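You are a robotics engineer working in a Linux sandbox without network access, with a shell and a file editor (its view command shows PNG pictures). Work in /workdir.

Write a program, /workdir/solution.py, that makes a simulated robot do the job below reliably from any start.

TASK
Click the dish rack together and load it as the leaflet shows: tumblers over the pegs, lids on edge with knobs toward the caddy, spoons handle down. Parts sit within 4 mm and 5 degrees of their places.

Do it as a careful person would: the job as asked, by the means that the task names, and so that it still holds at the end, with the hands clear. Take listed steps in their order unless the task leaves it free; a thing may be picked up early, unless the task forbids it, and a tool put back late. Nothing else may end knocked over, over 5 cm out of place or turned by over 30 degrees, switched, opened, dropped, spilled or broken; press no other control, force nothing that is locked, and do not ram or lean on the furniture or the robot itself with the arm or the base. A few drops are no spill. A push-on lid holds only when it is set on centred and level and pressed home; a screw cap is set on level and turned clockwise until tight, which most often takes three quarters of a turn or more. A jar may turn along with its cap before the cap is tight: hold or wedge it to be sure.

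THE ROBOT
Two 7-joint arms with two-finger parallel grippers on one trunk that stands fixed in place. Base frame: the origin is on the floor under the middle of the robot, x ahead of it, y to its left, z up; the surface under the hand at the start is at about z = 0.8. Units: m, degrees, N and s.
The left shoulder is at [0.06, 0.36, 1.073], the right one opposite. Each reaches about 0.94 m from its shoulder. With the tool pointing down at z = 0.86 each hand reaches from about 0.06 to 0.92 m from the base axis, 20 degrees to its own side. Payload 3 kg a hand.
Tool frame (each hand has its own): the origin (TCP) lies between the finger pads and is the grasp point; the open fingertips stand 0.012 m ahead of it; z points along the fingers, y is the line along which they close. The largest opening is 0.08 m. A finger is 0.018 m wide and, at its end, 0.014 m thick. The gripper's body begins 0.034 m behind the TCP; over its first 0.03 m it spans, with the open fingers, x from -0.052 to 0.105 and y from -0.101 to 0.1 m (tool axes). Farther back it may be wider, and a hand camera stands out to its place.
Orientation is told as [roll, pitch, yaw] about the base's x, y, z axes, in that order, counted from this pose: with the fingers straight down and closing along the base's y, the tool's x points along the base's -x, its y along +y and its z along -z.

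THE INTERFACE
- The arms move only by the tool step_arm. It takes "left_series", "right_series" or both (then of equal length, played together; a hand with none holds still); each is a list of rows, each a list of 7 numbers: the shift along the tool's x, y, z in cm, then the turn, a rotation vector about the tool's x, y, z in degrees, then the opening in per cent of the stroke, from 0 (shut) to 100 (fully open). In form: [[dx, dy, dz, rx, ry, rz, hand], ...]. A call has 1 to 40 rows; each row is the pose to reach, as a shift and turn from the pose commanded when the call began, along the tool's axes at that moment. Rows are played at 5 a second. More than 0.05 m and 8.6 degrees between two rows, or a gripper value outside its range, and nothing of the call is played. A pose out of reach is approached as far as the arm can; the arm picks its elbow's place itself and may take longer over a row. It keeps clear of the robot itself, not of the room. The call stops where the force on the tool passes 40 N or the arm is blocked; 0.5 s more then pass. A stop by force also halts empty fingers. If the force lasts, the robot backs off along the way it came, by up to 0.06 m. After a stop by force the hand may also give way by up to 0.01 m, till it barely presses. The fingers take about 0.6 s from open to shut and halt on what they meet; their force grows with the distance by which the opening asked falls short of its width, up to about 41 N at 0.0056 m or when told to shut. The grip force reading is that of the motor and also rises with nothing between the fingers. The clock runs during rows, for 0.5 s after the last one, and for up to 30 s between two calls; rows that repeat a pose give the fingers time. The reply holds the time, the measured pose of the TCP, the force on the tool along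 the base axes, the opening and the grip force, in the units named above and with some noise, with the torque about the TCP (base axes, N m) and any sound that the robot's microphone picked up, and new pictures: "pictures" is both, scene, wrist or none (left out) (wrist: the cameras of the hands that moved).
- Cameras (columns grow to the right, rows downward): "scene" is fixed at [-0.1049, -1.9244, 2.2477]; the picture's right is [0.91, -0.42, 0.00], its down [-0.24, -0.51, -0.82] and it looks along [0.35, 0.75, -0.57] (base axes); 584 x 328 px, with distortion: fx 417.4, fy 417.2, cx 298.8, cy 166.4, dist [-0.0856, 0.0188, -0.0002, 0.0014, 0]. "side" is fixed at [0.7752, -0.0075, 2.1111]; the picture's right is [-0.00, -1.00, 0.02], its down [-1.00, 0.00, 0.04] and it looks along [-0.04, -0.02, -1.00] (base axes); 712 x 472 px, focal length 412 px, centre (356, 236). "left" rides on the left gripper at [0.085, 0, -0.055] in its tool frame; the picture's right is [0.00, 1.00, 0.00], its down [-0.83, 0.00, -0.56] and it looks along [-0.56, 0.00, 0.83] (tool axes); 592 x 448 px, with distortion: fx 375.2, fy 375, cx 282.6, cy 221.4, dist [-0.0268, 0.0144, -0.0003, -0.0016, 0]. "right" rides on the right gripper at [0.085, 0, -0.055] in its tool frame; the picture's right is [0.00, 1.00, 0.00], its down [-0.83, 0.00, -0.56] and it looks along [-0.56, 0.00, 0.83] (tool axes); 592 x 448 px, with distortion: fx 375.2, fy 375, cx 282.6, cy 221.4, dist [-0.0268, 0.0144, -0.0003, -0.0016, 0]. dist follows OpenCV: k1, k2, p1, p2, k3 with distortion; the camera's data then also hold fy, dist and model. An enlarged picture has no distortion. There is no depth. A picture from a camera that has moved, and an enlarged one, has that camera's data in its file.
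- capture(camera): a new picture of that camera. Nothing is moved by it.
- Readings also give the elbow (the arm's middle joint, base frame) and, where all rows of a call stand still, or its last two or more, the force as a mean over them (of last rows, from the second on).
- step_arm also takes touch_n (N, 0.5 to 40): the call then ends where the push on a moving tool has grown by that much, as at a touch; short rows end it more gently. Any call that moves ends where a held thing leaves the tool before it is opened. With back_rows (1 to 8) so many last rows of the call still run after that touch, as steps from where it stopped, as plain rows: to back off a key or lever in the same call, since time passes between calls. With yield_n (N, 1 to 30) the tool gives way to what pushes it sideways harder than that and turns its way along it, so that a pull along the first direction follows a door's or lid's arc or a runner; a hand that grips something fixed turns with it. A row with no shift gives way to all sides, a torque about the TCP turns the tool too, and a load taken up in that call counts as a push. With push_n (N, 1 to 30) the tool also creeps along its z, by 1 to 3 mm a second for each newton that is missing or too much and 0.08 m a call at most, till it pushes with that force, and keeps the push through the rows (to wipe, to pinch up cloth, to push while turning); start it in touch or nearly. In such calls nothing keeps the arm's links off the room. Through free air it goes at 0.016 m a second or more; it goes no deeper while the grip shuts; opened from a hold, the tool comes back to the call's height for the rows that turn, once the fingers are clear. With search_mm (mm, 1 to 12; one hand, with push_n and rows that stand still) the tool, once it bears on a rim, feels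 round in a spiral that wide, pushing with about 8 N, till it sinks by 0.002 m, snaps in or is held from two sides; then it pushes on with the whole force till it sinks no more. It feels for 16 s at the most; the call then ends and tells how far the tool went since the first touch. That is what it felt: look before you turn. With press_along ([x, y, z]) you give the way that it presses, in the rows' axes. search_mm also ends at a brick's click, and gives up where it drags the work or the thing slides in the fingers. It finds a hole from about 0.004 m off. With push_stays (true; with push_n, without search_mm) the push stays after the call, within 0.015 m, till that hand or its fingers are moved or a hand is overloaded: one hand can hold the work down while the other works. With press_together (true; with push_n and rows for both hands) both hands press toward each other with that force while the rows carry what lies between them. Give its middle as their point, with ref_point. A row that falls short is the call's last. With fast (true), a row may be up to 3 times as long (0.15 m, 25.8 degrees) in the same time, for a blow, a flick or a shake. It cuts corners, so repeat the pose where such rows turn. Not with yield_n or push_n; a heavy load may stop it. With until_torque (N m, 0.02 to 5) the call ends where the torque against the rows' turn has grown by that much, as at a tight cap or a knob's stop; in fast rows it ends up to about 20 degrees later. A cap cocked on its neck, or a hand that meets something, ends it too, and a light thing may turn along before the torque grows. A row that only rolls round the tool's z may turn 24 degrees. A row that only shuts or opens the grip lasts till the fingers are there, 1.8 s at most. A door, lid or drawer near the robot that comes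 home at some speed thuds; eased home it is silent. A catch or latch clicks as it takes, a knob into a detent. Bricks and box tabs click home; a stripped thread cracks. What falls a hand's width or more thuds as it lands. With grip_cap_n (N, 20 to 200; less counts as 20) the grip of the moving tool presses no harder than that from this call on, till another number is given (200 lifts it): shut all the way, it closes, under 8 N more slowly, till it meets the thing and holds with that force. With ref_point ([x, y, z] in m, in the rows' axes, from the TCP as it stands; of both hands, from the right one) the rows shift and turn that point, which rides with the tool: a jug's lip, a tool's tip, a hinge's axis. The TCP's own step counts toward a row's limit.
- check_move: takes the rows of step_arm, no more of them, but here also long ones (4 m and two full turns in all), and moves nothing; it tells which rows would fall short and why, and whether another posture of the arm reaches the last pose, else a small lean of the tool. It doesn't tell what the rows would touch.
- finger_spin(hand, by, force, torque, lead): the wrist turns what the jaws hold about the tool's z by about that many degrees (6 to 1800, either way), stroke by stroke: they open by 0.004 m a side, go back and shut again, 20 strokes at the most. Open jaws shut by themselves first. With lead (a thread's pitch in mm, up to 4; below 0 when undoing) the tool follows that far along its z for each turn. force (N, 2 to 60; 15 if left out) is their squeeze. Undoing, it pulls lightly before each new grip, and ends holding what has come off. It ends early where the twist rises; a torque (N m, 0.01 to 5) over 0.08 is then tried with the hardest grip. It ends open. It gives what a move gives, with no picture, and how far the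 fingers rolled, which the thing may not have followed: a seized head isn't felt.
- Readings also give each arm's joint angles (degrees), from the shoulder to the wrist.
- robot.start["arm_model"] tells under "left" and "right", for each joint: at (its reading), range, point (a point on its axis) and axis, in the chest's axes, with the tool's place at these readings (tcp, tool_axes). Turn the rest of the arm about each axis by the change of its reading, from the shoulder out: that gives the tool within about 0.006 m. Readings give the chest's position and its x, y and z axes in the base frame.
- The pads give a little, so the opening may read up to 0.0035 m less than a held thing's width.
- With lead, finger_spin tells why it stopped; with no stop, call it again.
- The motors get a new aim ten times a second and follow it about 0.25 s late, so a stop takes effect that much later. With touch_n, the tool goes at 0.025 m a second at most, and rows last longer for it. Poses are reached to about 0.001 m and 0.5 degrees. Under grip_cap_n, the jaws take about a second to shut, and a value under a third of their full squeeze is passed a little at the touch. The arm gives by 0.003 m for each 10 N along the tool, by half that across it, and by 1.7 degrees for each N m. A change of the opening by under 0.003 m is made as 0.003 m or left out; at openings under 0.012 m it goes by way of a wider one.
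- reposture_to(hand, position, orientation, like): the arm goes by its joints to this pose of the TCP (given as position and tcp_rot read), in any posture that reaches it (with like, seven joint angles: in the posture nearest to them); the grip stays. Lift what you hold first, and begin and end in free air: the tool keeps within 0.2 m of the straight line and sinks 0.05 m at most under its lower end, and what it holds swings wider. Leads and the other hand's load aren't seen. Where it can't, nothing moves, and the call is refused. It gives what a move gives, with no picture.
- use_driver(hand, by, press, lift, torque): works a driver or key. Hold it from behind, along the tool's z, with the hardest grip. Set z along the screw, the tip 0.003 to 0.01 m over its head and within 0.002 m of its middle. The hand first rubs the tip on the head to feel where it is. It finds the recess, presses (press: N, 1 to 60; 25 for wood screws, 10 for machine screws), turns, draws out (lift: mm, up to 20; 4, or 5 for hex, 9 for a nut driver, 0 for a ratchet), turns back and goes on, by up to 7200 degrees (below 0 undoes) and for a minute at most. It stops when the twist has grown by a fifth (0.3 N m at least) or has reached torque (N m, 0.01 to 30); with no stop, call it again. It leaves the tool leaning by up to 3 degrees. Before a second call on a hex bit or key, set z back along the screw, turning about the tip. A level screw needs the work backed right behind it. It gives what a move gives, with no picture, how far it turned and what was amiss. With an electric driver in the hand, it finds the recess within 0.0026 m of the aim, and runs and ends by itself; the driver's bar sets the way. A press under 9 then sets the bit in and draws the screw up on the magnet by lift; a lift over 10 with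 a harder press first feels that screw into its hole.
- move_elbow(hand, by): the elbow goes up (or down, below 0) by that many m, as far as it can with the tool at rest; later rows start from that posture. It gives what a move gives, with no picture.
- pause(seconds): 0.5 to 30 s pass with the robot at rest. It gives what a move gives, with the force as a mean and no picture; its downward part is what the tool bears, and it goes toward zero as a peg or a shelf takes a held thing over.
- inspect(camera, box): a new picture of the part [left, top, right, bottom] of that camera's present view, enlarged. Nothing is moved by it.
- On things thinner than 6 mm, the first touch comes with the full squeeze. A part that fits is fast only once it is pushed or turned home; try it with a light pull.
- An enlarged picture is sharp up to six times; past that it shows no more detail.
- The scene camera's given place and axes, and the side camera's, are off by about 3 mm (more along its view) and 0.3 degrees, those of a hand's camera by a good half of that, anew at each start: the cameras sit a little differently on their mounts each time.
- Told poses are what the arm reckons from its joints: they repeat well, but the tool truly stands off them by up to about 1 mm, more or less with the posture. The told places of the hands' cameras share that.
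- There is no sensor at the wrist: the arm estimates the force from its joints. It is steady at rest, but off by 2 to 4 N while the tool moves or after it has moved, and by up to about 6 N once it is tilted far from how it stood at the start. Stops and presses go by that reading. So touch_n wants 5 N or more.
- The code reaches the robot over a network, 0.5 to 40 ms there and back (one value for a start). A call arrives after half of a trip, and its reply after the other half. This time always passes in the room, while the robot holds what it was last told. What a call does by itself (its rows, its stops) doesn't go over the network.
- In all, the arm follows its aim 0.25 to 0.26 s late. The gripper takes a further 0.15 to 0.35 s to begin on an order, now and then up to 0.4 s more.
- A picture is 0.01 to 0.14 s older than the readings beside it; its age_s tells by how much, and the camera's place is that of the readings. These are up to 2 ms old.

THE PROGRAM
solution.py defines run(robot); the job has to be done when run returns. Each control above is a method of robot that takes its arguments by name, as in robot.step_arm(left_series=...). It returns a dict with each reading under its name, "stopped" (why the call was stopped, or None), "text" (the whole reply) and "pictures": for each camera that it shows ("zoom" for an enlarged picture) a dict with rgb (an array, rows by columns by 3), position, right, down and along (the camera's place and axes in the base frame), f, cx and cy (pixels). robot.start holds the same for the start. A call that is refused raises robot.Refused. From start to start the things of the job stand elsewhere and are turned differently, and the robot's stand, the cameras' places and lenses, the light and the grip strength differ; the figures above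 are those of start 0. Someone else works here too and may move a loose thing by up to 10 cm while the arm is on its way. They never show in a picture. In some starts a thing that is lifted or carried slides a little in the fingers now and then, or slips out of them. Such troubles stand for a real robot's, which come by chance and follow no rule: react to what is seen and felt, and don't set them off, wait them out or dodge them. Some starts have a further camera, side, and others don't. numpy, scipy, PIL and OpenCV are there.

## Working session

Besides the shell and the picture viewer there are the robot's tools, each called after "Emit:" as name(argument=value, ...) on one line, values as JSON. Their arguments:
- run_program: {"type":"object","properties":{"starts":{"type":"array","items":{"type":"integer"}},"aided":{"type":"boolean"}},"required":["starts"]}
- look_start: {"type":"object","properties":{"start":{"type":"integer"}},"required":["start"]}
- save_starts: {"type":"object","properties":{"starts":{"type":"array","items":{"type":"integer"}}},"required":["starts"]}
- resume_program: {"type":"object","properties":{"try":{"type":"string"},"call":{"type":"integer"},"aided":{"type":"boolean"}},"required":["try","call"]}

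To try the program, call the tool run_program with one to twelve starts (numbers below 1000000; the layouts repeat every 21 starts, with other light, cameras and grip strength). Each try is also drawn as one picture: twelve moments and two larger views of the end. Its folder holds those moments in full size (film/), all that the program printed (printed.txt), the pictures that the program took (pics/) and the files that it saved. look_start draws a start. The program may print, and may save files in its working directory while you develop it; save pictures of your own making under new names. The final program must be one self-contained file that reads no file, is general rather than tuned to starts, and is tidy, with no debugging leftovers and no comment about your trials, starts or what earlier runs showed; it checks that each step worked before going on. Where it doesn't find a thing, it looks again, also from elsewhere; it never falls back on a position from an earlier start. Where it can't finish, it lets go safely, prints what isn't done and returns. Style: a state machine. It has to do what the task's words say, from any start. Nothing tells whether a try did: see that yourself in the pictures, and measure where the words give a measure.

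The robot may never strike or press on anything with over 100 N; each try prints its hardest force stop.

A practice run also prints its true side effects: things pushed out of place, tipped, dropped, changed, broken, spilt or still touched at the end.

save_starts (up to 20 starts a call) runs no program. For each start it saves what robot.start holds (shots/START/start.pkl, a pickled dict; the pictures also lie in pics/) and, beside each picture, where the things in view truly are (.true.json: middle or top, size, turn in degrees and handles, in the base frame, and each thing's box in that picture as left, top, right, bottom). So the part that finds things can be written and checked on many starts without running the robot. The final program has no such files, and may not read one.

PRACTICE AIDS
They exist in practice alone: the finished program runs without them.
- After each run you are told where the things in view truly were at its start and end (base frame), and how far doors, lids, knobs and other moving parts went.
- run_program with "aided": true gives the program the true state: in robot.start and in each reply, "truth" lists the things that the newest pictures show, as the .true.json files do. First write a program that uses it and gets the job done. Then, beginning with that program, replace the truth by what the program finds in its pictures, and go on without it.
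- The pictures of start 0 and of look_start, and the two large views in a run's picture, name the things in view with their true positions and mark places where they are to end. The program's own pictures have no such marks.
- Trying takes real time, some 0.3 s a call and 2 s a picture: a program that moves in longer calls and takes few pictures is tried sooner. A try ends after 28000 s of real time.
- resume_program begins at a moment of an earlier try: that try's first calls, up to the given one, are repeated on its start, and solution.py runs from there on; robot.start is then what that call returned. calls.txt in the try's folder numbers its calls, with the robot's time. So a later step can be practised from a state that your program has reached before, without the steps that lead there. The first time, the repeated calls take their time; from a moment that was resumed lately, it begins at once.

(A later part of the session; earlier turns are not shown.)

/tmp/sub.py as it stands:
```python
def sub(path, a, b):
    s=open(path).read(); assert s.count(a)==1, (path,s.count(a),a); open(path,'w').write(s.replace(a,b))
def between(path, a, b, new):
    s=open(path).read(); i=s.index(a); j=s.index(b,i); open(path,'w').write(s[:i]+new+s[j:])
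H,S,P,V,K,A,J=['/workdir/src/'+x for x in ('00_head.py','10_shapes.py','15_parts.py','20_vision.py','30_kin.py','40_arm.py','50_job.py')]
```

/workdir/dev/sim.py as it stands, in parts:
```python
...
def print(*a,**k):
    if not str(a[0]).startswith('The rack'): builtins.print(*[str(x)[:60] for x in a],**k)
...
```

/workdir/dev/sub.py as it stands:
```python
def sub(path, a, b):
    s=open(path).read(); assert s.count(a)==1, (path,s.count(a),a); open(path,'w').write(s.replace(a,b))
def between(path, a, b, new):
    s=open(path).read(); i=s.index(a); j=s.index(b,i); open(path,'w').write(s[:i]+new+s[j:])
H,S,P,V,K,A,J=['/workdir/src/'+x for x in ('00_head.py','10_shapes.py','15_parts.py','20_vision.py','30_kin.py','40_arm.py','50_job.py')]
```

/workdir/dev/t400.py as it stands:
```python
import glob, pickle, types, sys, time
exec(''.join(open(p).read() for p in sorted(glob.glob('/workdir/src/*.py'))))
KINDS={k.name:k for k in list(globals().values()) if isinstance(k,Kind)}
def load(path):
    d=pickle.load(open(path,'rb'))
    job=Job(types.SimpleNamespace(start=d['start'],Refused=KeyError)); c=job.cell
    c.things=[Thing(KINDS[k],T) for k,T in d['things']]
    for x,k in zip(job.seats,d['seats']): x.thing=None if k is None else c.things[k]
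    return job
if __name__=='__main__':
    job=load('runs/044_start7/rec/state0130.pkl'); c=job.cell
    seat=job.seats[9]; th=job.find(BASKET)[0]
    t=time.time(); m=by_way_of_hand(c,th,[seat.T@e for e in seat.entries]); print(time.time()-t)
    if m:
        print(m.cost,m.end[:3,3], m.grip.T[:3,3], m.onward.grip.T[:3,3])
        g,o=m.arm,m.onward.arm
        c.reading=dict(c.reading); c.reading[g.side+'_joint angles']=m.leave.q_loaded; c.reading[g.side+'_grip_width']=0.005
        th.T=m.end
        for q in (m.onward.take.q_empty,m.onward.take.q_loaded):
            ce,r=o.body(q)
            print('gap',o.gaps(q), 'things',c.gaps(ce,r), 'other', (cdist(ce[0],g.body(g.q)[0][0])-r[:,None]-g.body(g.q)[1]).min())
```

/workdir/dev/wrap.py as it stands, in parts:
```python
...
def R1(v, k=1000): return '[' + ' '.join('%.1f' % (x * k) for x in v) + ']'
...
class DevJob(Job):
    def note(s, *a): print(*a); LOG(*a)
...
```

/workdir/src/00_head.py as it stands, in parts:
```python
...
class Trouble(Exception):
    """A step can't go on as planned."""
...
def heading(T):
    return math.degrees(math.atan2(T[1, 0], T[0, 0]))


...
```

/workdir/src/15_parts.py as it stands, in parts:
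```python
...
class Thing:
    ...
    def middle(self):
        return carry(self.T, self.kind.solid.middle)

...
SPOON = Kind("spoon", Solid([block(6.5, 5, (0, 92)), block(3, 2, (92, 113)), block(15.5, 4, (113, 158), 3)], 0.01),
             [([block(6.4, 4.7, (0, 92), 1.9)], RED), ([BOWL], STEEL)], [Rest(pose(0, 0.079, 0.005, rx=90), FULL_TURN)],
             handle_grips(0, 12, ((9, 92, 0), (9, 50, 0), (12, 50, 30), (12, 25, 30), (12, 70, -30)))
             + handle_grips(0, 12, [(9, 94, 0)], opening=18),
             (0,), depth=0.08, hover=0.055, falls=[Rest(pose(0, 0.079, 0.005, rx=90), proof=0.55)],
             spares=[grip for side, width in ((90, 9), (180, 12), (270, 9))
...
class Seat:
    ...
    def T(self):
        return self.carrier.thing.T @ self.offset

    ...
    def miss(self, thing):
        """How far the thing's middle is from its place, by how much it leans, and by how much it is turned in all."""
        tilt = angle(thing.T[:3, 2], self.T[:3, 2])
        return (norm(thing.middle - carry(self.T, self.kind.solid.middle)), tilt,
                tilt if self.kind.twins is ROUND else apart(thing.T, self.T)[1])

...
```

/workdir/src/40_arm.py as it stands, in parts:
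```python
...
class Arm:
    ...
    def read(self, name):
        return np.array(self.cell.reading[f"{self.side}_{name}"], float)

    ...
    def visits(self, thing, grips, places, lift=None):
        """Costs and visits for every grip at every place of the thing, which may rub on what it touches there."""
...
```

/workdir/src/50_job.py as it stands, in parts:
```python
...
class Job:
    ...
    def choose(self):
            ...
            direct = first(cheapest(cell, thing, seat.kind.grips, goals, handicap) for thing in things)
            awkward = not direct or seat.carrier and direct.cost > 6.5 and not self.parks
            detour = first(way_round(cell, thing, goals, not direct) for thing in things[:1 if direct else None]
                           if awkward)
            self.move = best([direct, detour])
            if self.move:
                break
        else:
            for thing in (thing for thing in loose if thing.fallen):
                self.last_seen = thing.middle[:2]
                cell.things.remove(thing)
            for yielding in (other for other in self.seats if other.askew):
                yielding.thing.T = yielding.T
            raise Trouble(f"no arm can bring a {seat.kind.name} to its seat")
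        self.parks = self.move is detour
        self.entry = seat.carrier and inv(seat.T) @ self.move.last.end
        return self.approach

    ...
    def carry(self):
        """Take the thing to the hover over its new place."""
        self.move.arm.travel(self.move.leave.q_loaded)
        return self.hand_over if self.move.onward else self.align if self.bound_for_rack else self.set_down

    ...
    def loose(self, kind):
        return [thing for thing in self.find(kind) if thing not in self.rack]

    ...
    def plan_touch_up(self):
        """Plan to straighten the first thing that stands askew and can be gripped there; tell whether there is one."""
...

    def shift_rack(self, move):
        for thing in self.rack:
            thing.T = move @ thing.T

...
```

```bash
cd /workdir && for s in 342 345 346; do echo == $s; grep -E "^#|TROUBLE|REVIEW" runs/062_start$s/log.txt | cut -c1-150 | sed -n '5,45p'; done
```

```text
== 342
#80 end panel 2 r5/1 [504.0 134.6 876.5] [760.6 -277.0 829.0]
#80 end panel 2 r5/1 [0.1 -1.5 -0.5] 1.1 
#114 basket PARK l9/6 [906.0 238.6 837.6] [860.0 295.0 800.0]
#114 basket PARK l9/6 [860.1 295.2] 0
#133 basket l3/1 [860.1 295.2 837.8] [760.6 -108.7 939.0]
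#133 basket l3/1 [-0.2 -1.9 0.9] 0.1 
#157 lid 1 r1/3 [845.6 -498.3 823.2] [761.7 36.6 1040.4]
#157 lid 1 r1/3 [-0.0 -2.5 -0.4] 2.3 
#181 lid 2 r2/3 [855.0 -678.4 823.0] [762.3 -33.9 1040.4]
#181 lid 2 r2/3 [0.1 -3.1 -1.6] 3.9 
#207 lid 3 r0/6 [675.7 -499.8 823.1] [762.4 -104.9 1023.1]
#207 lid 3 r0/6 [0.2 -1.0 -0.9] 2.4 
#234 lid 4 r2/5 [655.7 -693.3 823.1] [762.2 -175.8 1023.1]
#234 lid 4 r2/5 [-0.0 -0.6 -0.7] 1.2 
REVIEW l1 2.9/1.1/1.1 l2 2.9/2.1/2.1 l3 1.9/2.0/2.0 l4 1.5/0.5/0.5 | true 91 92 92 91
#274 caddy r1/2 [527.0 316.8 842.5] [762.3 -264.4 958.7]
#274 caddy r1/2 [0.5 0.7 -0.3] 0.4 
#300 spoon 1 r0/8 [545.2 -144.3 805.0] [841.8 -266.5 967.0]
#300 spoon 1 r0/8 [-3.7 -9.4 2.2] 7.7 
#327 spoon 2 r0/8 [520.4 -282.1 805.8] [801.9 -260.9 967.2]
#327 spoon 2 r0/8 [-2.3 0.9 1.9] 0.2 
#354 spoon 3 r0/7 [508.2 -211.2 805.2] [762.4 -261.9 967.4]
#354 spoon 3 r0/7 [-2.8 -8.3 0.6] 7.5 
#384 spoon 4 r0/8 [536.9 -72.5 805.4] [722.5 -262.0 967.7]
#384 spoon 4 r0/8 [0.1 7.3 1.8] 5.3 
TROUBLE no arm can bring a spoon to its seat
TROUBLE no arm can bring a spoon to its seat
TROUBLE no arm can bring a spoon to its seat
TROUBLE no arm can bring a spoon to its seat
TROUBLE no arm can bring a spoon to its seat
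TROUBLE no arm can bring a spoon to its seat
TROUBLE no arm can bring a spoon to its seat
== 345
#80 end panel 2 r4/1 [497.5 235.2 877.2] [760.0 -266.2 829.0]
#80 end panel 2 r4/1 [-0.2 0.2 -0.1] 0.3 
#114 basket l3/1 [892.1 345.8 838.5] [770.3 -99.4 939.0]
#114 basket l3/1 [0.4 -0.6 0.4] 0.2 
#138 lid 1 r1/3 [863.8 -407.1 822.9] [778.8 47.0 1040.1]
#138 lid 1 r1/3 [0.1 -3.2 -0.3] 3.0 
#163 lid 2 r1/3 [870.8 -666.9 823.0] [774.9 -24.4 1039.9]
#163 lid 2 r1/3 [0.2 -2.2 -1.8] 3.7 
#189 lid 3 PARK r2/7 [693.4 -381.7 822.9] [685.0 220.0 800.0]
#189 lid 3 PARK r2/7 [685.7 219.9] 45
#212 lid 3 r2/4 [685.7 219.9 819.2] [770.7 -95.3 1022.6]
#212 lid 3 r2/4 [-0.5 -1.9 -1.2] 5.4 
#238 lid 4 r3/5 [697.7 -581.8 823.0] [766.6 -165.1 1022.5]
#238 lid 4 r3/5 [1.4 -1.3 -2.0] 3.6 
REVIEW l1 3.8/2.7/2.7 l2 3.0/1.6/1.6 l3 2.8/4.0/4.0 l4 2.0/1.2/1.2 | true 93 92 94 91
#278 caddy PARK l3/5 [595.0 482.5 842.8] [660.0 145.0 800.0]
#278 caddy PARK l3/5 [660.9 144.8] 30
#296 caddy r8/3 [660.9 144.8 842.7] [762.2 -253.9 958.1]
#296 caddy r8/3 [-0.3 -0.6 0.2] 0.1 
#323 spoon 1 r0/7 [537.8 -254.9 805.0] [840.2 -259.1 967.6]
#323 spoon 1 r0/7 [1.0 1.0 -0.3] 0.8 
#351 spoon 2 r0/6 [518.8 -168.8 805.1] [802.2 -256.7 967.5]
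#351 spoon 2 r0/6 [1.2 8.4 -0.2] 5.3 
#381 spoon 3 r0/7 [491.3 -98.3 805.1] [761.9 -254.5 967.3]
#381 spoon 3 r0/7 [0.5 0.5 0.1] 0.8 
#410 spoon 4 r0/7 [520.4 -38.8 805.1] [722.8 -252.8 967.2]
#410 spoon 4 r0/7 [0.1 -8.1 -0.5] 6.7 
#440 spoon 5 r0/7 [562.1 23.5 805.2] [682.8 -250.5 967.1]
#440 spoon 5 r0/7 [1.2 0.5 0.1] 0.5 
REVIEW l1 3.9/3.0/3.0 l2 3.1/1.5/1.5 l3 3.6/4.1/4.1 l4 2.6/0.6/0.6 s1 1.5/0.5/1.3 s2 7.8/5.4/5.4 s3 1.6/0.6/0.7 s4 8.9/7.4/7.4 s5 1.7/0.2/0.8 | true 9
== 346
#84 end panel 2 r5/1 [487.5 180.2 877.5] [770.5 -228.0 829.0]
#84 end panel 2 r5/1 [-0.6 2.0 0.5] 1.8 
#118 basket l5/1 [844.0 351.1 838.2] [759.4 -62.0 939.0]
#118 basket l5/1 [0.2 0.2 0.3] 0.2 
#142 lid 1 r1/4 [860.4 -335.6 820.0] [749.8 83.1 1040.2]
#142 lid 1 r1/4 [0.1 -2.8 -0.9] 4.0 
#169 lid 2 r1/2 [842.0 -638.7 823.1] [754.2 12.0 1040.0]
TROUBLE the large lid is no longer where it was
#210 lid 2 r1/2 [824.1 -574.7 823.0] [755.7 12.7 1040.0]
#210 lid 2 r1/2 [-0.6 -2.4 -0.8] 2.4 
#234 lid 3 r0/6 [698.0 -362.8 823.2] [758.4 -59.5 1022.5]
#234 lid 3 r0/6 [-0.3 -0.9 -0.4] 2.3 
#261 lid 4 r3/5 [670.4 -624.7 823.2] [762.7 -130.0 1022.3]
#261 lid 4 r3/5 [-0.5 -0.5 0.2] 4.1 
REVIEW l1 4.3/2.9/2.9 l2 3.1/2.4/2.4 l3 1.3/2.3/2.3 l4 1.0/0.7/0.7 | true 65 92 93 87 92 90
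#302 caddy r22/6 [542.0 403.2 843.3] [768.5 -217.4 957.7]
#302 caddy r22/6 [-0.4 0.5 -0.1] 0.5 
#328 spoon 1 r0/9 [535.7 -260.1 805.4] [848.0 -212.1 966.6]
#328 spoon 1 r0/9 [-0.5 -0.1 0.5] 0.6 
#354 spoon 2 r0/7 [523.1 -110.5 804.5] [808.9 -212.9 966.6]
#354 spoon 2 r0/7 [-5.5 -8.7 -0.1] 7.4 
TROUBLE no arm can bring a spoon to its seat
#421 spoon 3 r0/7 [483.9 -173.4 804.6] [770.0 -217.2 966.7]
#441 jam spoon 3
#450 jam spoon 3
#459 jam spoon 3
#468 jam spoon 3
#477 jam spoon 3
TROUBLE the spoon doesn't go into its seat
#529 spoon 3 r0/7 [485.7 -174.3 804.5] [769.8 -216.9 966.7]
#550 jam spoon 3
#558 jam spoon 3
#566 jam spoon 3
#574 jam spoon 3
#582 jam spoon 3
TROUBLE the spoon doesn't go into its seat
#633 spoon 3 r0/7 [490.3 -173.3 804.7] [769.8 -216.6 966.7]
#655 jam spoon 3
#664 jam spoon 3
#673 jam spoon 3
#682 jam spoon 3
```

```bash
cd /workdir && ls runs/062_start342/rec/state* | tail -9; cat > dev/t429.py <<'EOF'
exec(open('/workdir/dev/t400.py').read().split("if __name__")[0])
for path in sys.argv[1:]:
    job=load(path); c=job.cell; seats=job.seats[:3]+job.seats[9:]; job.seats=seats
    print(path,[(s.name,np.round(np.multiply(s.miss(s.thing),(1000,1,1)),1), np.round(1000*(carry(inv(s.T),s.thing.middle)-s.kind.solid.middle),1)) for s in seats if s.kind is SPOON and s.thing])
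    seat=job.seat; goals=[seat.T@e for e in seat.entries]
    for th in job.loose(SPOON):
        print(' loose',th.middle.round(3),round(heading(th.T)),th.fallen)
        for arm in c.arms:
            print('   ',arm.side,'take',arm.visits(th,SPOON.grips,th.T[None])[0].ravel().round(1),'\n       leave',arm.visits(th,SPOON.grips,np.array(goals))[0].min(1).round(1))
    print(' touch up',job.plan_touch_up(), job.seat.name)
EOF
python dev/t429.py runs/062_start342/rec/state041*.pkl runs/062_start342/rec/state045*.pkl runs/062_start344/rec/state041*.pkl runs/062_start344/rec/state045*.pkl
```

```text
runs/062_start342/rec/state0354.pkl
runs/062_start342/rec/state0384.pkl
runs/062_start342/rec/state0413.pkl
runs/062_start342/rec/state0450.pkl
runs/062_start342/rec/state0488.pkl
runs/062_start342/rec/state0523.pkl
runs/062_start342/rec/state0559.pkl
runs/062_start342/rec/state0597.pkl
runs/062_start342/rec/state0632.pkl
runs/062_start342/rec/state0413.pkl [('spoon 1', array([0., 0., 0.]), array([ 0.,  0., -0.])), ('spoon 2', array([3.1, 0.2, 4.8]), array([ 2.3, -0.9,  1.9])), ('spoon 3', array([0., 0., 0.]), array([0., 0., 0.])), ('spoon 4', array([0., 0., 0.]), array([ 0.,  0., -0.]))]
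 loose [ 0.514 -0.353  0.806] 94 False
    left take [inf inf inf inf inf inf inf inf inf inf inf inf] 
       leave [inf inf inf inf inf inf inf inf inf inf inf inf]
    right take [inf inf inf inf inf inf inf inf inf inf inf inf] 
       leave [1.3 inf inf inf inf 1.3 inf inf inf inf 2.8 2.8]
 touch up False spoon 5
runs/062_start342/rec/state0450.pkl [('spoon 1', array([0., 0., 0.]), array([ 0., -0., -0.])), ('spoon 2', array([3.1, 0.2, 4.8]), array([ 2.3, -0.9,  1.9])), ('spoon 3', array([0., 0., 0.]), array([-0.,  0.,  0.])), ('spoon 4', array([0., 0., 0.]), array([-0.,  0.,  0.]))]
 loose [ 0.513 -0.354  0.806] 94 False
    left take [inf inf inf inf inf inf inf inf inf inf inf inf] 
       leave [inf inf inf inf inf inf inf inf inf inf inf inf]
    right take [inf inf inf inf inf inf inf inf inf inf inf inf] 
       leave [1.3 inf inf inf inf 1.3 inf inf inf inf 2.8 2.8]
 touch up False spoon 5
runs/062_start344/rec/state0416.pkl [('spoon 1', array([0., 0., 0.]), array([ 0.,  0., -0.])), ('spoon 2', array([1.3, 0.7, 0.7]), array([-1. , -0.5, -0.7])), ('spoon 3', array([0., 0., 0.]), array([ 0.,  0., -0.])), ('spoon 4', array([0., 0., 0.]), array([ 0.,  0., -0.]))]
 loose [ 0.512 -0.252  0.805] 86 False
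    left take [inf inf inf inf inf inf inf inf inf inf inf inf] 
       leave [inf inf inf inf inf inf inf inf inf inf inf inf]
    right take [inf inf inf inf inf inf inf inf inf inf inf inf] 
       leave [1.4 inf inf inf inf 1.3 inf inf inf inf 2.8 2.8]
 touch up False spoon 5
runs/062_start344/rec/state0452.pkl [('spoon 1', array([0., 0., 0.]), array([ 0.,  0., -0.])), ('spoon 2', array([1.3, 0.7, 0.7]), array([-1. , -0.5, -0.7])), ('spoon 3', array([0., 0., 0.]), array([0., 0., 0.])), ('spoon 4', array([0., 0., 0.]), array([0., 0., 0.]))]
 loose [ 0.513 -0.252  0.805] 87 False
    left take [inf inf inf inf inf inf inf inf inf inf inf inf] 
       leave [inf inf inf inf inf inf inf inf inf inf inf inf]
    right take [inf inf inf inf inf inf inf inf inf inf inf inf] 
       leave [1.4 inf inf inf inf 1.3 inf inf inf inf 2.8 2.8]
 touch up False spoon 5
```

```bash
cd /workdir && cat > /tmp/e.py <<'EOF'
exec(open('/workdir/dev/sub.py').read())
between(J,'''            for thing in (thing for thing in loose if thing.fallen):
''','''            raise Trouble(f"no arm can bring''','''            self.think_again(loose)
''')
sub(J,'''    def shift_rack(self''','''    def think_again(self, loose):
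        """Where no move is found, fallen things are looked for anew, and those in roomy seats are taken to give way."""
        for thing in (thing for thing in loose if thing.fallen):
            self.last_seen = thing.middle[:2]
            self.cell.things.remove(thing)
        for seat in (seat for seat in self.seats if seat.roomy and seat.thing):
            seat.thing.T = seat.T

    def shift_rack(self''')
EOF
python /tmp/e.py; cat >> dev/lean.py <<'EOF'
SKIP = lambda job: ()
_check = DevJob.check
def check_(s):
    seat, m = s.seat, s.move
    try: return _check(s)
    finally:
        if m.in_place or seat.askew: s.note(s.head, 'IN PLACE' if m.in_place else 'askew', R1(np.multiply(seat.miss(m.thing), (1, .001, .001))))
check_.__name__ = 'check'; DevJob.check = check_
EOF
awk 'length>120' src/*.py; ./mk.sh dev/wrap.py dev/drop.py dev/track.py dev/lean.py
```

```text
(no output)
```

Emit:
run_program(starts=[342,344,345,346], aided=true)

```text
start 342: the program ran to its end; ended at 1058 s after 646 calls; force stops 0; side effects: none; picture: runs/063_start342/film.png
truly, at the start (base frame, m): rack base middle [0.884, -0.117, 0.829], turned 109.0 degrees; small tumbler middle [0.457, -0.474, 0.844], turned -91.0 degrees; small tumbler middle [0.455, -0.579, 0.844], turned -91.0 degrees; small tumbler middle [0.453, -0.684, 0.844], turned -91.0 degrees; small tumbler middle [0.552, -0.476, 0.844], turned -91.0 degrees; small tumbler middle [0.55, -0.581, 0.844], turned -91.0 degrees; small tumbler middle [0.548, -0.686, 0.844], turned -91.0 degrees; rack basket middle [0.906, 0.239, 0.837], turned 75.0 degrees; large washed lid middle [0.846, -0.497, 0.823], turned -91.0 degrees; large washed lid middle [0.856, -0.677, 0.823], turned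 84.0 degrees; small washed lid middle [0.676, -0.499, 0.823], turned -91.0 degrees; small washed lid middle [0.656, -0.692, 0.823], turned -94.0 degrees; spoon caddy middle [0.527, 0.317, 0.842], turned 164.0 degrees; red-handled spoon middle [0.538, -0.071, 0.805], turned 94.0 degrees; red-handled spoon middle [0.547, -0.143, 0.805], turned 85.0 degrees; red-handled spoon middle [0.509, -0.21, 0.805], turned 89.0 degrees
truly, at the end (base frame, m): rack base middle [0.76, -0.11, 0.829], turned 0.0 degrees; small tumbler middle [0.808, -0.11, 0.854], turned 12.0 degrees; small tumbler middle [0.714, -0.008, 0.854], turned -75.0 degrees; small tumbler middle [0.711, -0.208, 0.854], turned 27.0 degrees; small tumbler middle [0.81, -0.01, 0.854], turned -151.0 degrees; small tumbler middle [0.807, -0.209, 0.854], turned -2.0 degrees; small tumbler middle [0.712, -0.109, 0.854], turned -61.0 degrees; rack basket middle [0.761, -0.11, 0.979], turned 179.0 degrees; large washed lid middle [0.762, 0.015, 1.04], turned 180.0 degrees; large washed lid middle [0.761, -0.056, 1.04], turned -2.0 degrees; small washed lid middle [0.761, -0.125, 1.023], turned 177.0 degrees; small washed lid middle [0.76, -0.195, 1.022], turned 147.0 degrees; spoon caddy middle [0.759, -0.265, 1.003], turned 179.0 degrees; red-handled spoon middle [0.679, -0.263, 1.045], turned 179.0 degrees; red-handled spoon middle [0.798, -0.264, 1.045], turned 177.0 degrees; red-handled spoon middle [0.758, -0.274, 1.045], turned 179.0 degrees
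survey 1 missing []
REVIEW l1 3.7/2.4/2.4 l2 2.7/1.5/1.5 l3 2.1/1.6/1.6 l4 2.4/2.4/2.4 | true 91 92 92 93
#461 spoon 1 r0/7 askew [10.0 6.6 6.6]
#516 spoon 3 r0/7 askew [8.7 7.1 7.1]
#544 spoon 4 r0/7 askew [9.4 6.5 6.9]
#571 spoon 4 r10/7 [713.1 -256.8 1045.5] [717.5 -264.6 965.3]
#571 spoon 4 r10/7 IN PLACE [7.9 6.5 6.5]
REVIEW l1 3.7/2.4/2.4 l2 2.8/1.5/1.5 l3 2.3/1.5/1.5 l4 2.8/2.4/2.4 s1 10.0/6.9/6.9 s2 2.0/0.2/1.7 s3 9.3/7.0/7.0 s4 7.6/5.7/5.8 s5 2.5/0.1/1.7 | true 91 92 92 93 0 7 0
END 762 15 1040 91; 761 -56 1040 92; 761 -125 1023 92; 760 -195 1022 93; 798 -264 1045 0; 758 -274 1045 7; 679 -263 1045 0;
Not done: spoon 1 (in, but askew), spoon 3 (in, but askew), spoon 4 (in, but askew)
calls 644 sim 1058.2 real 1486

start 344: the program ran to its end; ended at 1162 s after 713 calls; force stops 0; side effects: none; picture: runs/063_start344/film.png
truly, at the start (base frame, m): rack base middle [0.725, -0.098, 0.829], turned -180.0 degrees; small tumbler middle [0.466, -0.378, 0.844], turned -92.0 degrees; small tumbler middle [0.463, -0.483, 0.844], turned -92.0 degrees; small tumbler middle [0.46, -0.588, 0.844], turned -92.0 degrees; small tumbler middle [0.561, -0.381, 0.844], turned -92.0 degrees; small tumbler middle [0.558, -0.486, 0.844], turned -92.0 degrees; small tumbler middle [0.555, -0.591, 0.844], turned -92.0 degrees; rack basket middle [0.814, 0.363, 0.837], turned 162.0 degrees; large washed lid middle [0.855, -0.404, 0.823], turned -92.0 degrees; large washed lid middle [0.85, -0.589, 0.823], turned -92.0 degrees; small washed lid middle [0.697, -0.371, 0.823], turned -7.0 degrees; small washed lid middle [0.68, -0.569, 0.823], turned -92.0 degrees; spoon caddy middle [0.565, 0.466, 0.842], turned -66.0 degrees; red-handled spoon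 middle [0.509, 0.036, 0.805], turned 82.0 degrees; red-handled spoon middle [0.509, -0.032, 0.805], turned 94.0 degrees; red-handled spoon middle [0.504, -0.105, 0.805], turned 93.0 degrees
truly, at the end (base frame, m): rack base middle [0.761, -0.092, 0.829], turned -180.0 degrees; small tumbler middle [0.809, -0.092, 0.854], turned 0.0 degrees; small tumbler middle [0.714, 0.008, 0.854], turned -91.0 degrees; small tumbler middle [0.714, -0.193, 0.854], turned 11.0 degrees; small tumbler middle [0.809, 0.009, 0.854], turned -152.0 degrees; small tumbler middle [0.81, -0.192, 0.854], turned -16.0 degrees; small tumbler middle [0.713, -0.092, 0.854], turned -77.0 degrees; rack basket middle [0.762, -0.093, 0.979], turned -180.0 degrees; large washed lid middle [0.761, 0.031, 1.04], turned 180.0 degrees; large washed lid middle [0.761, -0.039, 1.04], turned 179.0 degrees; small washed lid middle [0.761, -0.108, 1.023], turned 177.0 degrees; small washed lid middle [0.761, -0.178, 1.023], turned 175.0 degrees; spoon caddy middle [0.762, -0.249, 1.003], turned -180.0 degrees; red-handled spoon middle [0.68, -0.24, 1.045], turned -180.0 degrees; red-handled spoon middle [0.722, -0.257, 1.045], turned -180.0 degrees; red-handled spoon middle [0.764, -0.246, 1.045], turned 178.0 degrees
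survey 1 missing []
#296 lid 1 r1/3 askew [2.9 4.1 4.1]
#320 lid 1 r3/2 [761.9 33.9 1039.3] [761.7 54.9 1039.6]
#320 lid 1 r3/2 IN PLACE [2.8 3.1 3.1]
#394 lid 4 r3/4 askew [1.3 4.0 4.0]
#420 lid 4 r4/3 [761.5 -176.5 1023.8] [761.6 -157.5 1022.4]
#420 lid 4 r4/3 IN PLACE [2.9 1.9 1.9]
REVIEW l1 2.6/1.0/1.0 l2 2.3/1.1/1.1 l3 1.6/2.0/2.0 l4 2.1/2.2/2.2 | true 91 91 87 92 92
#499 spoon 1 r0/8 askew [8.8 6.5 6.5]
#527 spoon 1 r0/6 [841.6 -241.3 1043.9] [840.9 -249.8 966.3]
#527 spoon 1 r0/6 IN PLACE [0.3 0.7 0.7]
#580 spoon 3 r0/7 askew [10.4 7.3 7.3]
#609 spoon 3 r10/7 [768.0 -257.9 1044.4] [761.5 -249.2 966.9]
#609 spoon 3 r10/7 IN PLACE [4.2 0.6 0.9]
#632 spoon 4 r0/7 askew [7.9 5.8 5.9]
#663 spoon 5 r0/7 askew [8.2 6.7 6.7]
REVIEW l1 2.6/1.3/1.3 l2 2.4/1.2/1.2 l3 2.0/2.1/2.1 l4 2.3/2.7/2.7 s1 0.9/0.7/0.8 s2 0.8/0.4/2.0 s3 3.7/0.3/1.5 s4 7.5/6.6/6.6 s5 8.8/6.3/6.3 | true 91 91 87 92 92 0 7 6
END 761 31 1040 91; 761 -39 1040 91; 697 -369 1027 87; 761 -108 1023 92; 761 -178 1023 92; 764 -246 1045 0; 722 -257 1045 7; 680 -240 1045 6;
Not done: spoon 4 (in, but askew), spoon 5 (in, but askew)
calls 713 sim 1162.1 real 1687

start 345: the program ran to its end; ended at 1157 s after 749 calls; force stops 0; side effects: none; picture: runs/063_start345/film.png
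truly, at the start (base frame, m): rack base middle [0.801, -0.079, 0.829], turned 174.0 degrees; small tumbler middle [0.472, -0.402, 0.844], turned -88.0 degrees; small tumbler middle [0.474, -0.507, 0.844], turned -88.0 degrees; small tumbler middle [0.477, -0.612, 0.844], turned -88.0 degrees; small tumbler middle [0.566, -0.4, 0.844], turned -88.0 degrees; small tumbler middle [0.569, -0.505, 0.844], turned -88.0 degrees; small tumbler middle [0.572, -0.61, 0.844], turned -88.0 degrees; rack basket middle [0.89, 0.345, 0.837], turned -179.0 degrees; large washed lid middle [0.862, -0.407, 0.823], turned -88.0 degrees; large washed lid middle [0.869, -0.666, 0.823], turned -179.0 degrees; small washed lid middle [0.692, -0.381, 0.823], turned -178.0 degrees; small washed lid middle [0.696, -0.581, 0.823], turned -88.0 degrees; spoon caddy middle [0.593, 0.481, 0.842], turned -138.0 degrees; red-handled spoon middle [0.562, 0.023, 0.805], turned 82.0 degrees; red-handled spoon middle [0.52, -0.039, 0.805], turned 88.0 degrees; red-handled spoon middle [0.491, -0.099, 0.805], turned 86.0 degrees
truly, at the end (base frame, m): rack base middle [0.771, -0.089, 0.829], turned 176.0 degrees; small tumbler middle [0.73, 0.015, 0.854], turned -79.0 degrees; small tumbler middle [0.715, -0.185, 0.854], turned 26.0 degrees; small tumbler middle [0.826, 0.008, 0.854], turned -171.0 degrees; small tumbler middle [0.812, -0.191, 0.854], turned -18.0 degrees; small tumbler middle [0.723, -0.085, 0.854], turned -77.0 degrees; rack basket middle [0.772, -0.09, 0.979], turned 176.0 degrees; large washed lid middle [0.78, 0.034, 1.04], turned 177.0 degrees; large washed lid middle [0.775, -0.036, 1.04], turned 177.0 degrees; small washed lid middle [0.771, -0.105, 1.023], turned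 -10.0 degrees; small washed lid middle [0.766, -0.175, 1.023], turned 172.0 degrees; spoon caddy middle [0.764, -0.246, 1.003], turned 176.0 degrees; red-handled spoon middle [0.683, -0.239, 1.045], turned 176.0 degrees; red-handled spoon middle [0.721, -0.251, 1.045], turned 176.0 degrees; red-handled spoon middle [0.763, -0.244, 1.045], turned 177.0 degrees; red-handled spoon middle [0.803, -0.247, 1.045], turned 176.0 degrees
survey 1 missing []
#292 lid 1 r1/3 askew [3.0 4.4 4.4]
#317 lid 1 r3/2 [780.7 34.4 1039.4] [782.1 55.4 1039.8]
#317 lid 1 r3/2 IN PLACE [2.4 3.6 3.6]
#338 lid 2 r2/2 askew [2.6 4.6 4.6]
#364 lid 2 r3/2 [776.0 -36.7 1041.0] [777.7 -15.9 1040.2]
#364 lid 2 r3/2 IN PLACE [2.8 3.5 3.5]
#385 lid 3 r1/5 askew [1.7 4.7 4.7]
#412 lid 3 r3/5 [771.3 -105.3 1023.0] [773.3 -86.4 1023.0]
#412 lid 3 r3/5 IN PLACE [2.2 2.3 2.3]
REVIEW l1 3.2/2.6/2.6 l2 2.6/1.2/1.2 l3 1.9/1.4/1.4 l4 1.5/0.9/0.9 | true 91 91 91 91
#547 spoon 2 r0/6 askew [7.6 5.5 5.5]
#576 spoon 2 r0/5 [802.4 -239.8 1046.3] [802.5 -247.7 967.7]
#576 spoon 2 r0/5 IN PLACE [9.1 8.8 8.9]
#598 spoon 2 r10/8 [804.1 -239.0 1045.3] [803.9 -248.4 967.3]
#598 spoon 2 r10/8 IN PLACE [7.8 4.8 4.9]
#619 spoon 2 r0/5 [805.6 -256.2 1045.5] [804.7 -249.0 967.2]
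#619 spoon 2 r0/5 IN PLACE [0.9 0.3 1.2]
#670 spoon 4 r0/7 askew [9.2 6.3 6.3]
REVIEW l1 3.4/2.6/2.6 l2 2.6/1.2/1.2 l3 1.7/1.3/1.3 l4 1.7/1.0/1.0 s1 1.1/0.8/1.5 s2 1.1/0.5/0.6 s3 1.3/0.5/0.5 s4 8.7/7.1/7.1 s5 1.5/0.0/1.1 | true 91 91 91 91 0 7 0
END 780 34 1040 91; 775 -36 1040 91; 771 -105 1023 91; 766 -175 1023 91; 763 -244 1045 0; 721 -251 1045 7; 683 -239 1045 0; 803 -247 1045 0;
Not done: spoon 4 (in, but askew)
calls 748 sim 1156.8 real 1675

start 346: the program ran to its end; ended at 1086 s after 666 calls; force stops 0; side effects: none; picture: runs/063_start346/film.png
truly, at the start (base frame, m): rack base middle [0.833, -0.039, 0.829], turned -104.0 degrees; small tumbler middle [0.45, -0.441, 0.844], turned -90.0 degrees; small tumbler middle [0.451, -0.546, 0.844], turned -90.0 degrees; small tumbler middle [0.452, -0.651, 0.844], turned -90.0 degrees; small tumbler middle [0.545, -0.44, 0.844], turned -90.0 degrees; small tumbler middle [0.546, -0.545, 0.844], turned -90.0 degrees; small tumbler middle [0.547, -0.65, 0.844], turned -90.0 degrees; rack basket middle [0.845, 0.35, 0.837], turned -176.0 degrees; large washed lid middle [0.86, -0.335, 0.822], turned -86.0 degrees; large washed lid middle [0.842, -0.637, 0.823], turned -90.0 degrees; small washed lid middle [0.7, -0.362, 0.823], turned 1.0 degrees; small washed lid middle [0.672, -0.624, 0.823], turned -90.0 degrees; spoon caddy middle [0.543, 0.402, 0.842], turned 81.0 degrees; red-handled spoon middle [0.509, 0.029, 0.805], turned 94.0 degrees; red-handled spoon middle [0.523, -0.045, 0.805], turned 95.0 degrees; red-handled spoon middle [0.525, -0.11, 0.805], turned 84.0 degrees
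truly, at the end (base frame, m): rack base middle [0.761, -0.061, 0.829], turned -176.0 degrees; small tumbler middle [0.808, -0.058, 0.854], turned 17.0 degrees; small tumbler middle [0.707, 0.036, 0.854], turned -73.0 degrees; small tumbler middle [0.719, -0.165, 0.854], turned 35.0 degrees; small tumbler middle [0.802, 0.043, 0.854], turned -161.0 degrees; small tumbler middle [0.815, -0.158, 0.854], turned -10.0 degrees; small tumbler middle [0.712, -0.065, 0.854], turned -56.0 degrees; rack basket middle [0.761, -0.062, 0.979], turned -176.0 degrees; large washed lid middle [0.753, 0.062, 1.04], turned -176.0 degrees; large washed lid middle [0.757, -0.007, 1.04], turned -178.0 degrees; small washed lid middle [0.762, -0.077, 1.023], turned 178.0 degrees; small washed lid middle [0.766, -0.146, 1.023], turned -178.0 degrees; spoon caddy middle [0.771, -0.216, 1.003], turned 4.0 degrees; red-handled spoon middle [0.694, -0.222, 1.045], turned -176.0 degrees; red-handled spoon middle [0.732, -0.218, 1.045], turned -176.0 degrees; red-handled spoon middle [0.81, -0.222, 1.045], turned -176.0 degrees
survey 1 missing []
REVIEW l1 3.6/2.2/2.2 l2 2.0/1.4/1.4 l3 1.9/1.1/1.1 l4 1.7/0.4/0.4 | true 91 91 91 90
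#440 spoon 1 r0/9 askew [1.8 1.0 5.3]
#467 spoon 1 r0/8 [848.2 -208.3 1045.4] [849.6 -209.1 966.8]
#467 spoon 1 r0/8 IN PLACE [7.8 6.0 6.8]
#490 spoon 1 r0/8 [848.4 -202.3 1044.6] [849.6 -209.9 966.4]
#490 spoon 1 r0/8 IN PLACE [3.0 0.5 4.0]
#514 spoon 2 r0/7 askew [8.1 6.3 6.3]
#596 spoon 5 r0/7 askew [8.8 5.0 5.0]
#625 spoon 5 r0/4 [689.2 -211.5 1044.9] [688.4 -220.1 966.5]
#625 spoon 5 r0/4 IN PLACE [3.2 0.3 0.6]
REVIEW l1 4.0/1.2/1.2 l2 2.5/1.4/1.4 l3 2.0/1.4/1.4 l4 2.1/0.3/0.3 s1 4.6/0.1/3.3 s2 9.2/6.6/6.6 s3 1.0/0.3/0.3 s4 1.2/0.4/1.0 s5 2.3/0.2/0.6 | true 91 91 91 90 6 0 0
END 753 62 1040 91; 757 -7 1040 91; 762 -77 1023 91; 766 -146 1023 90; 810 -222 1045 6; 732 -218 1045 0; 694 -222 1045 0;
Not done: spoon 2 (in, but askew)
calls 665 sim 1085.6 real 1583
```

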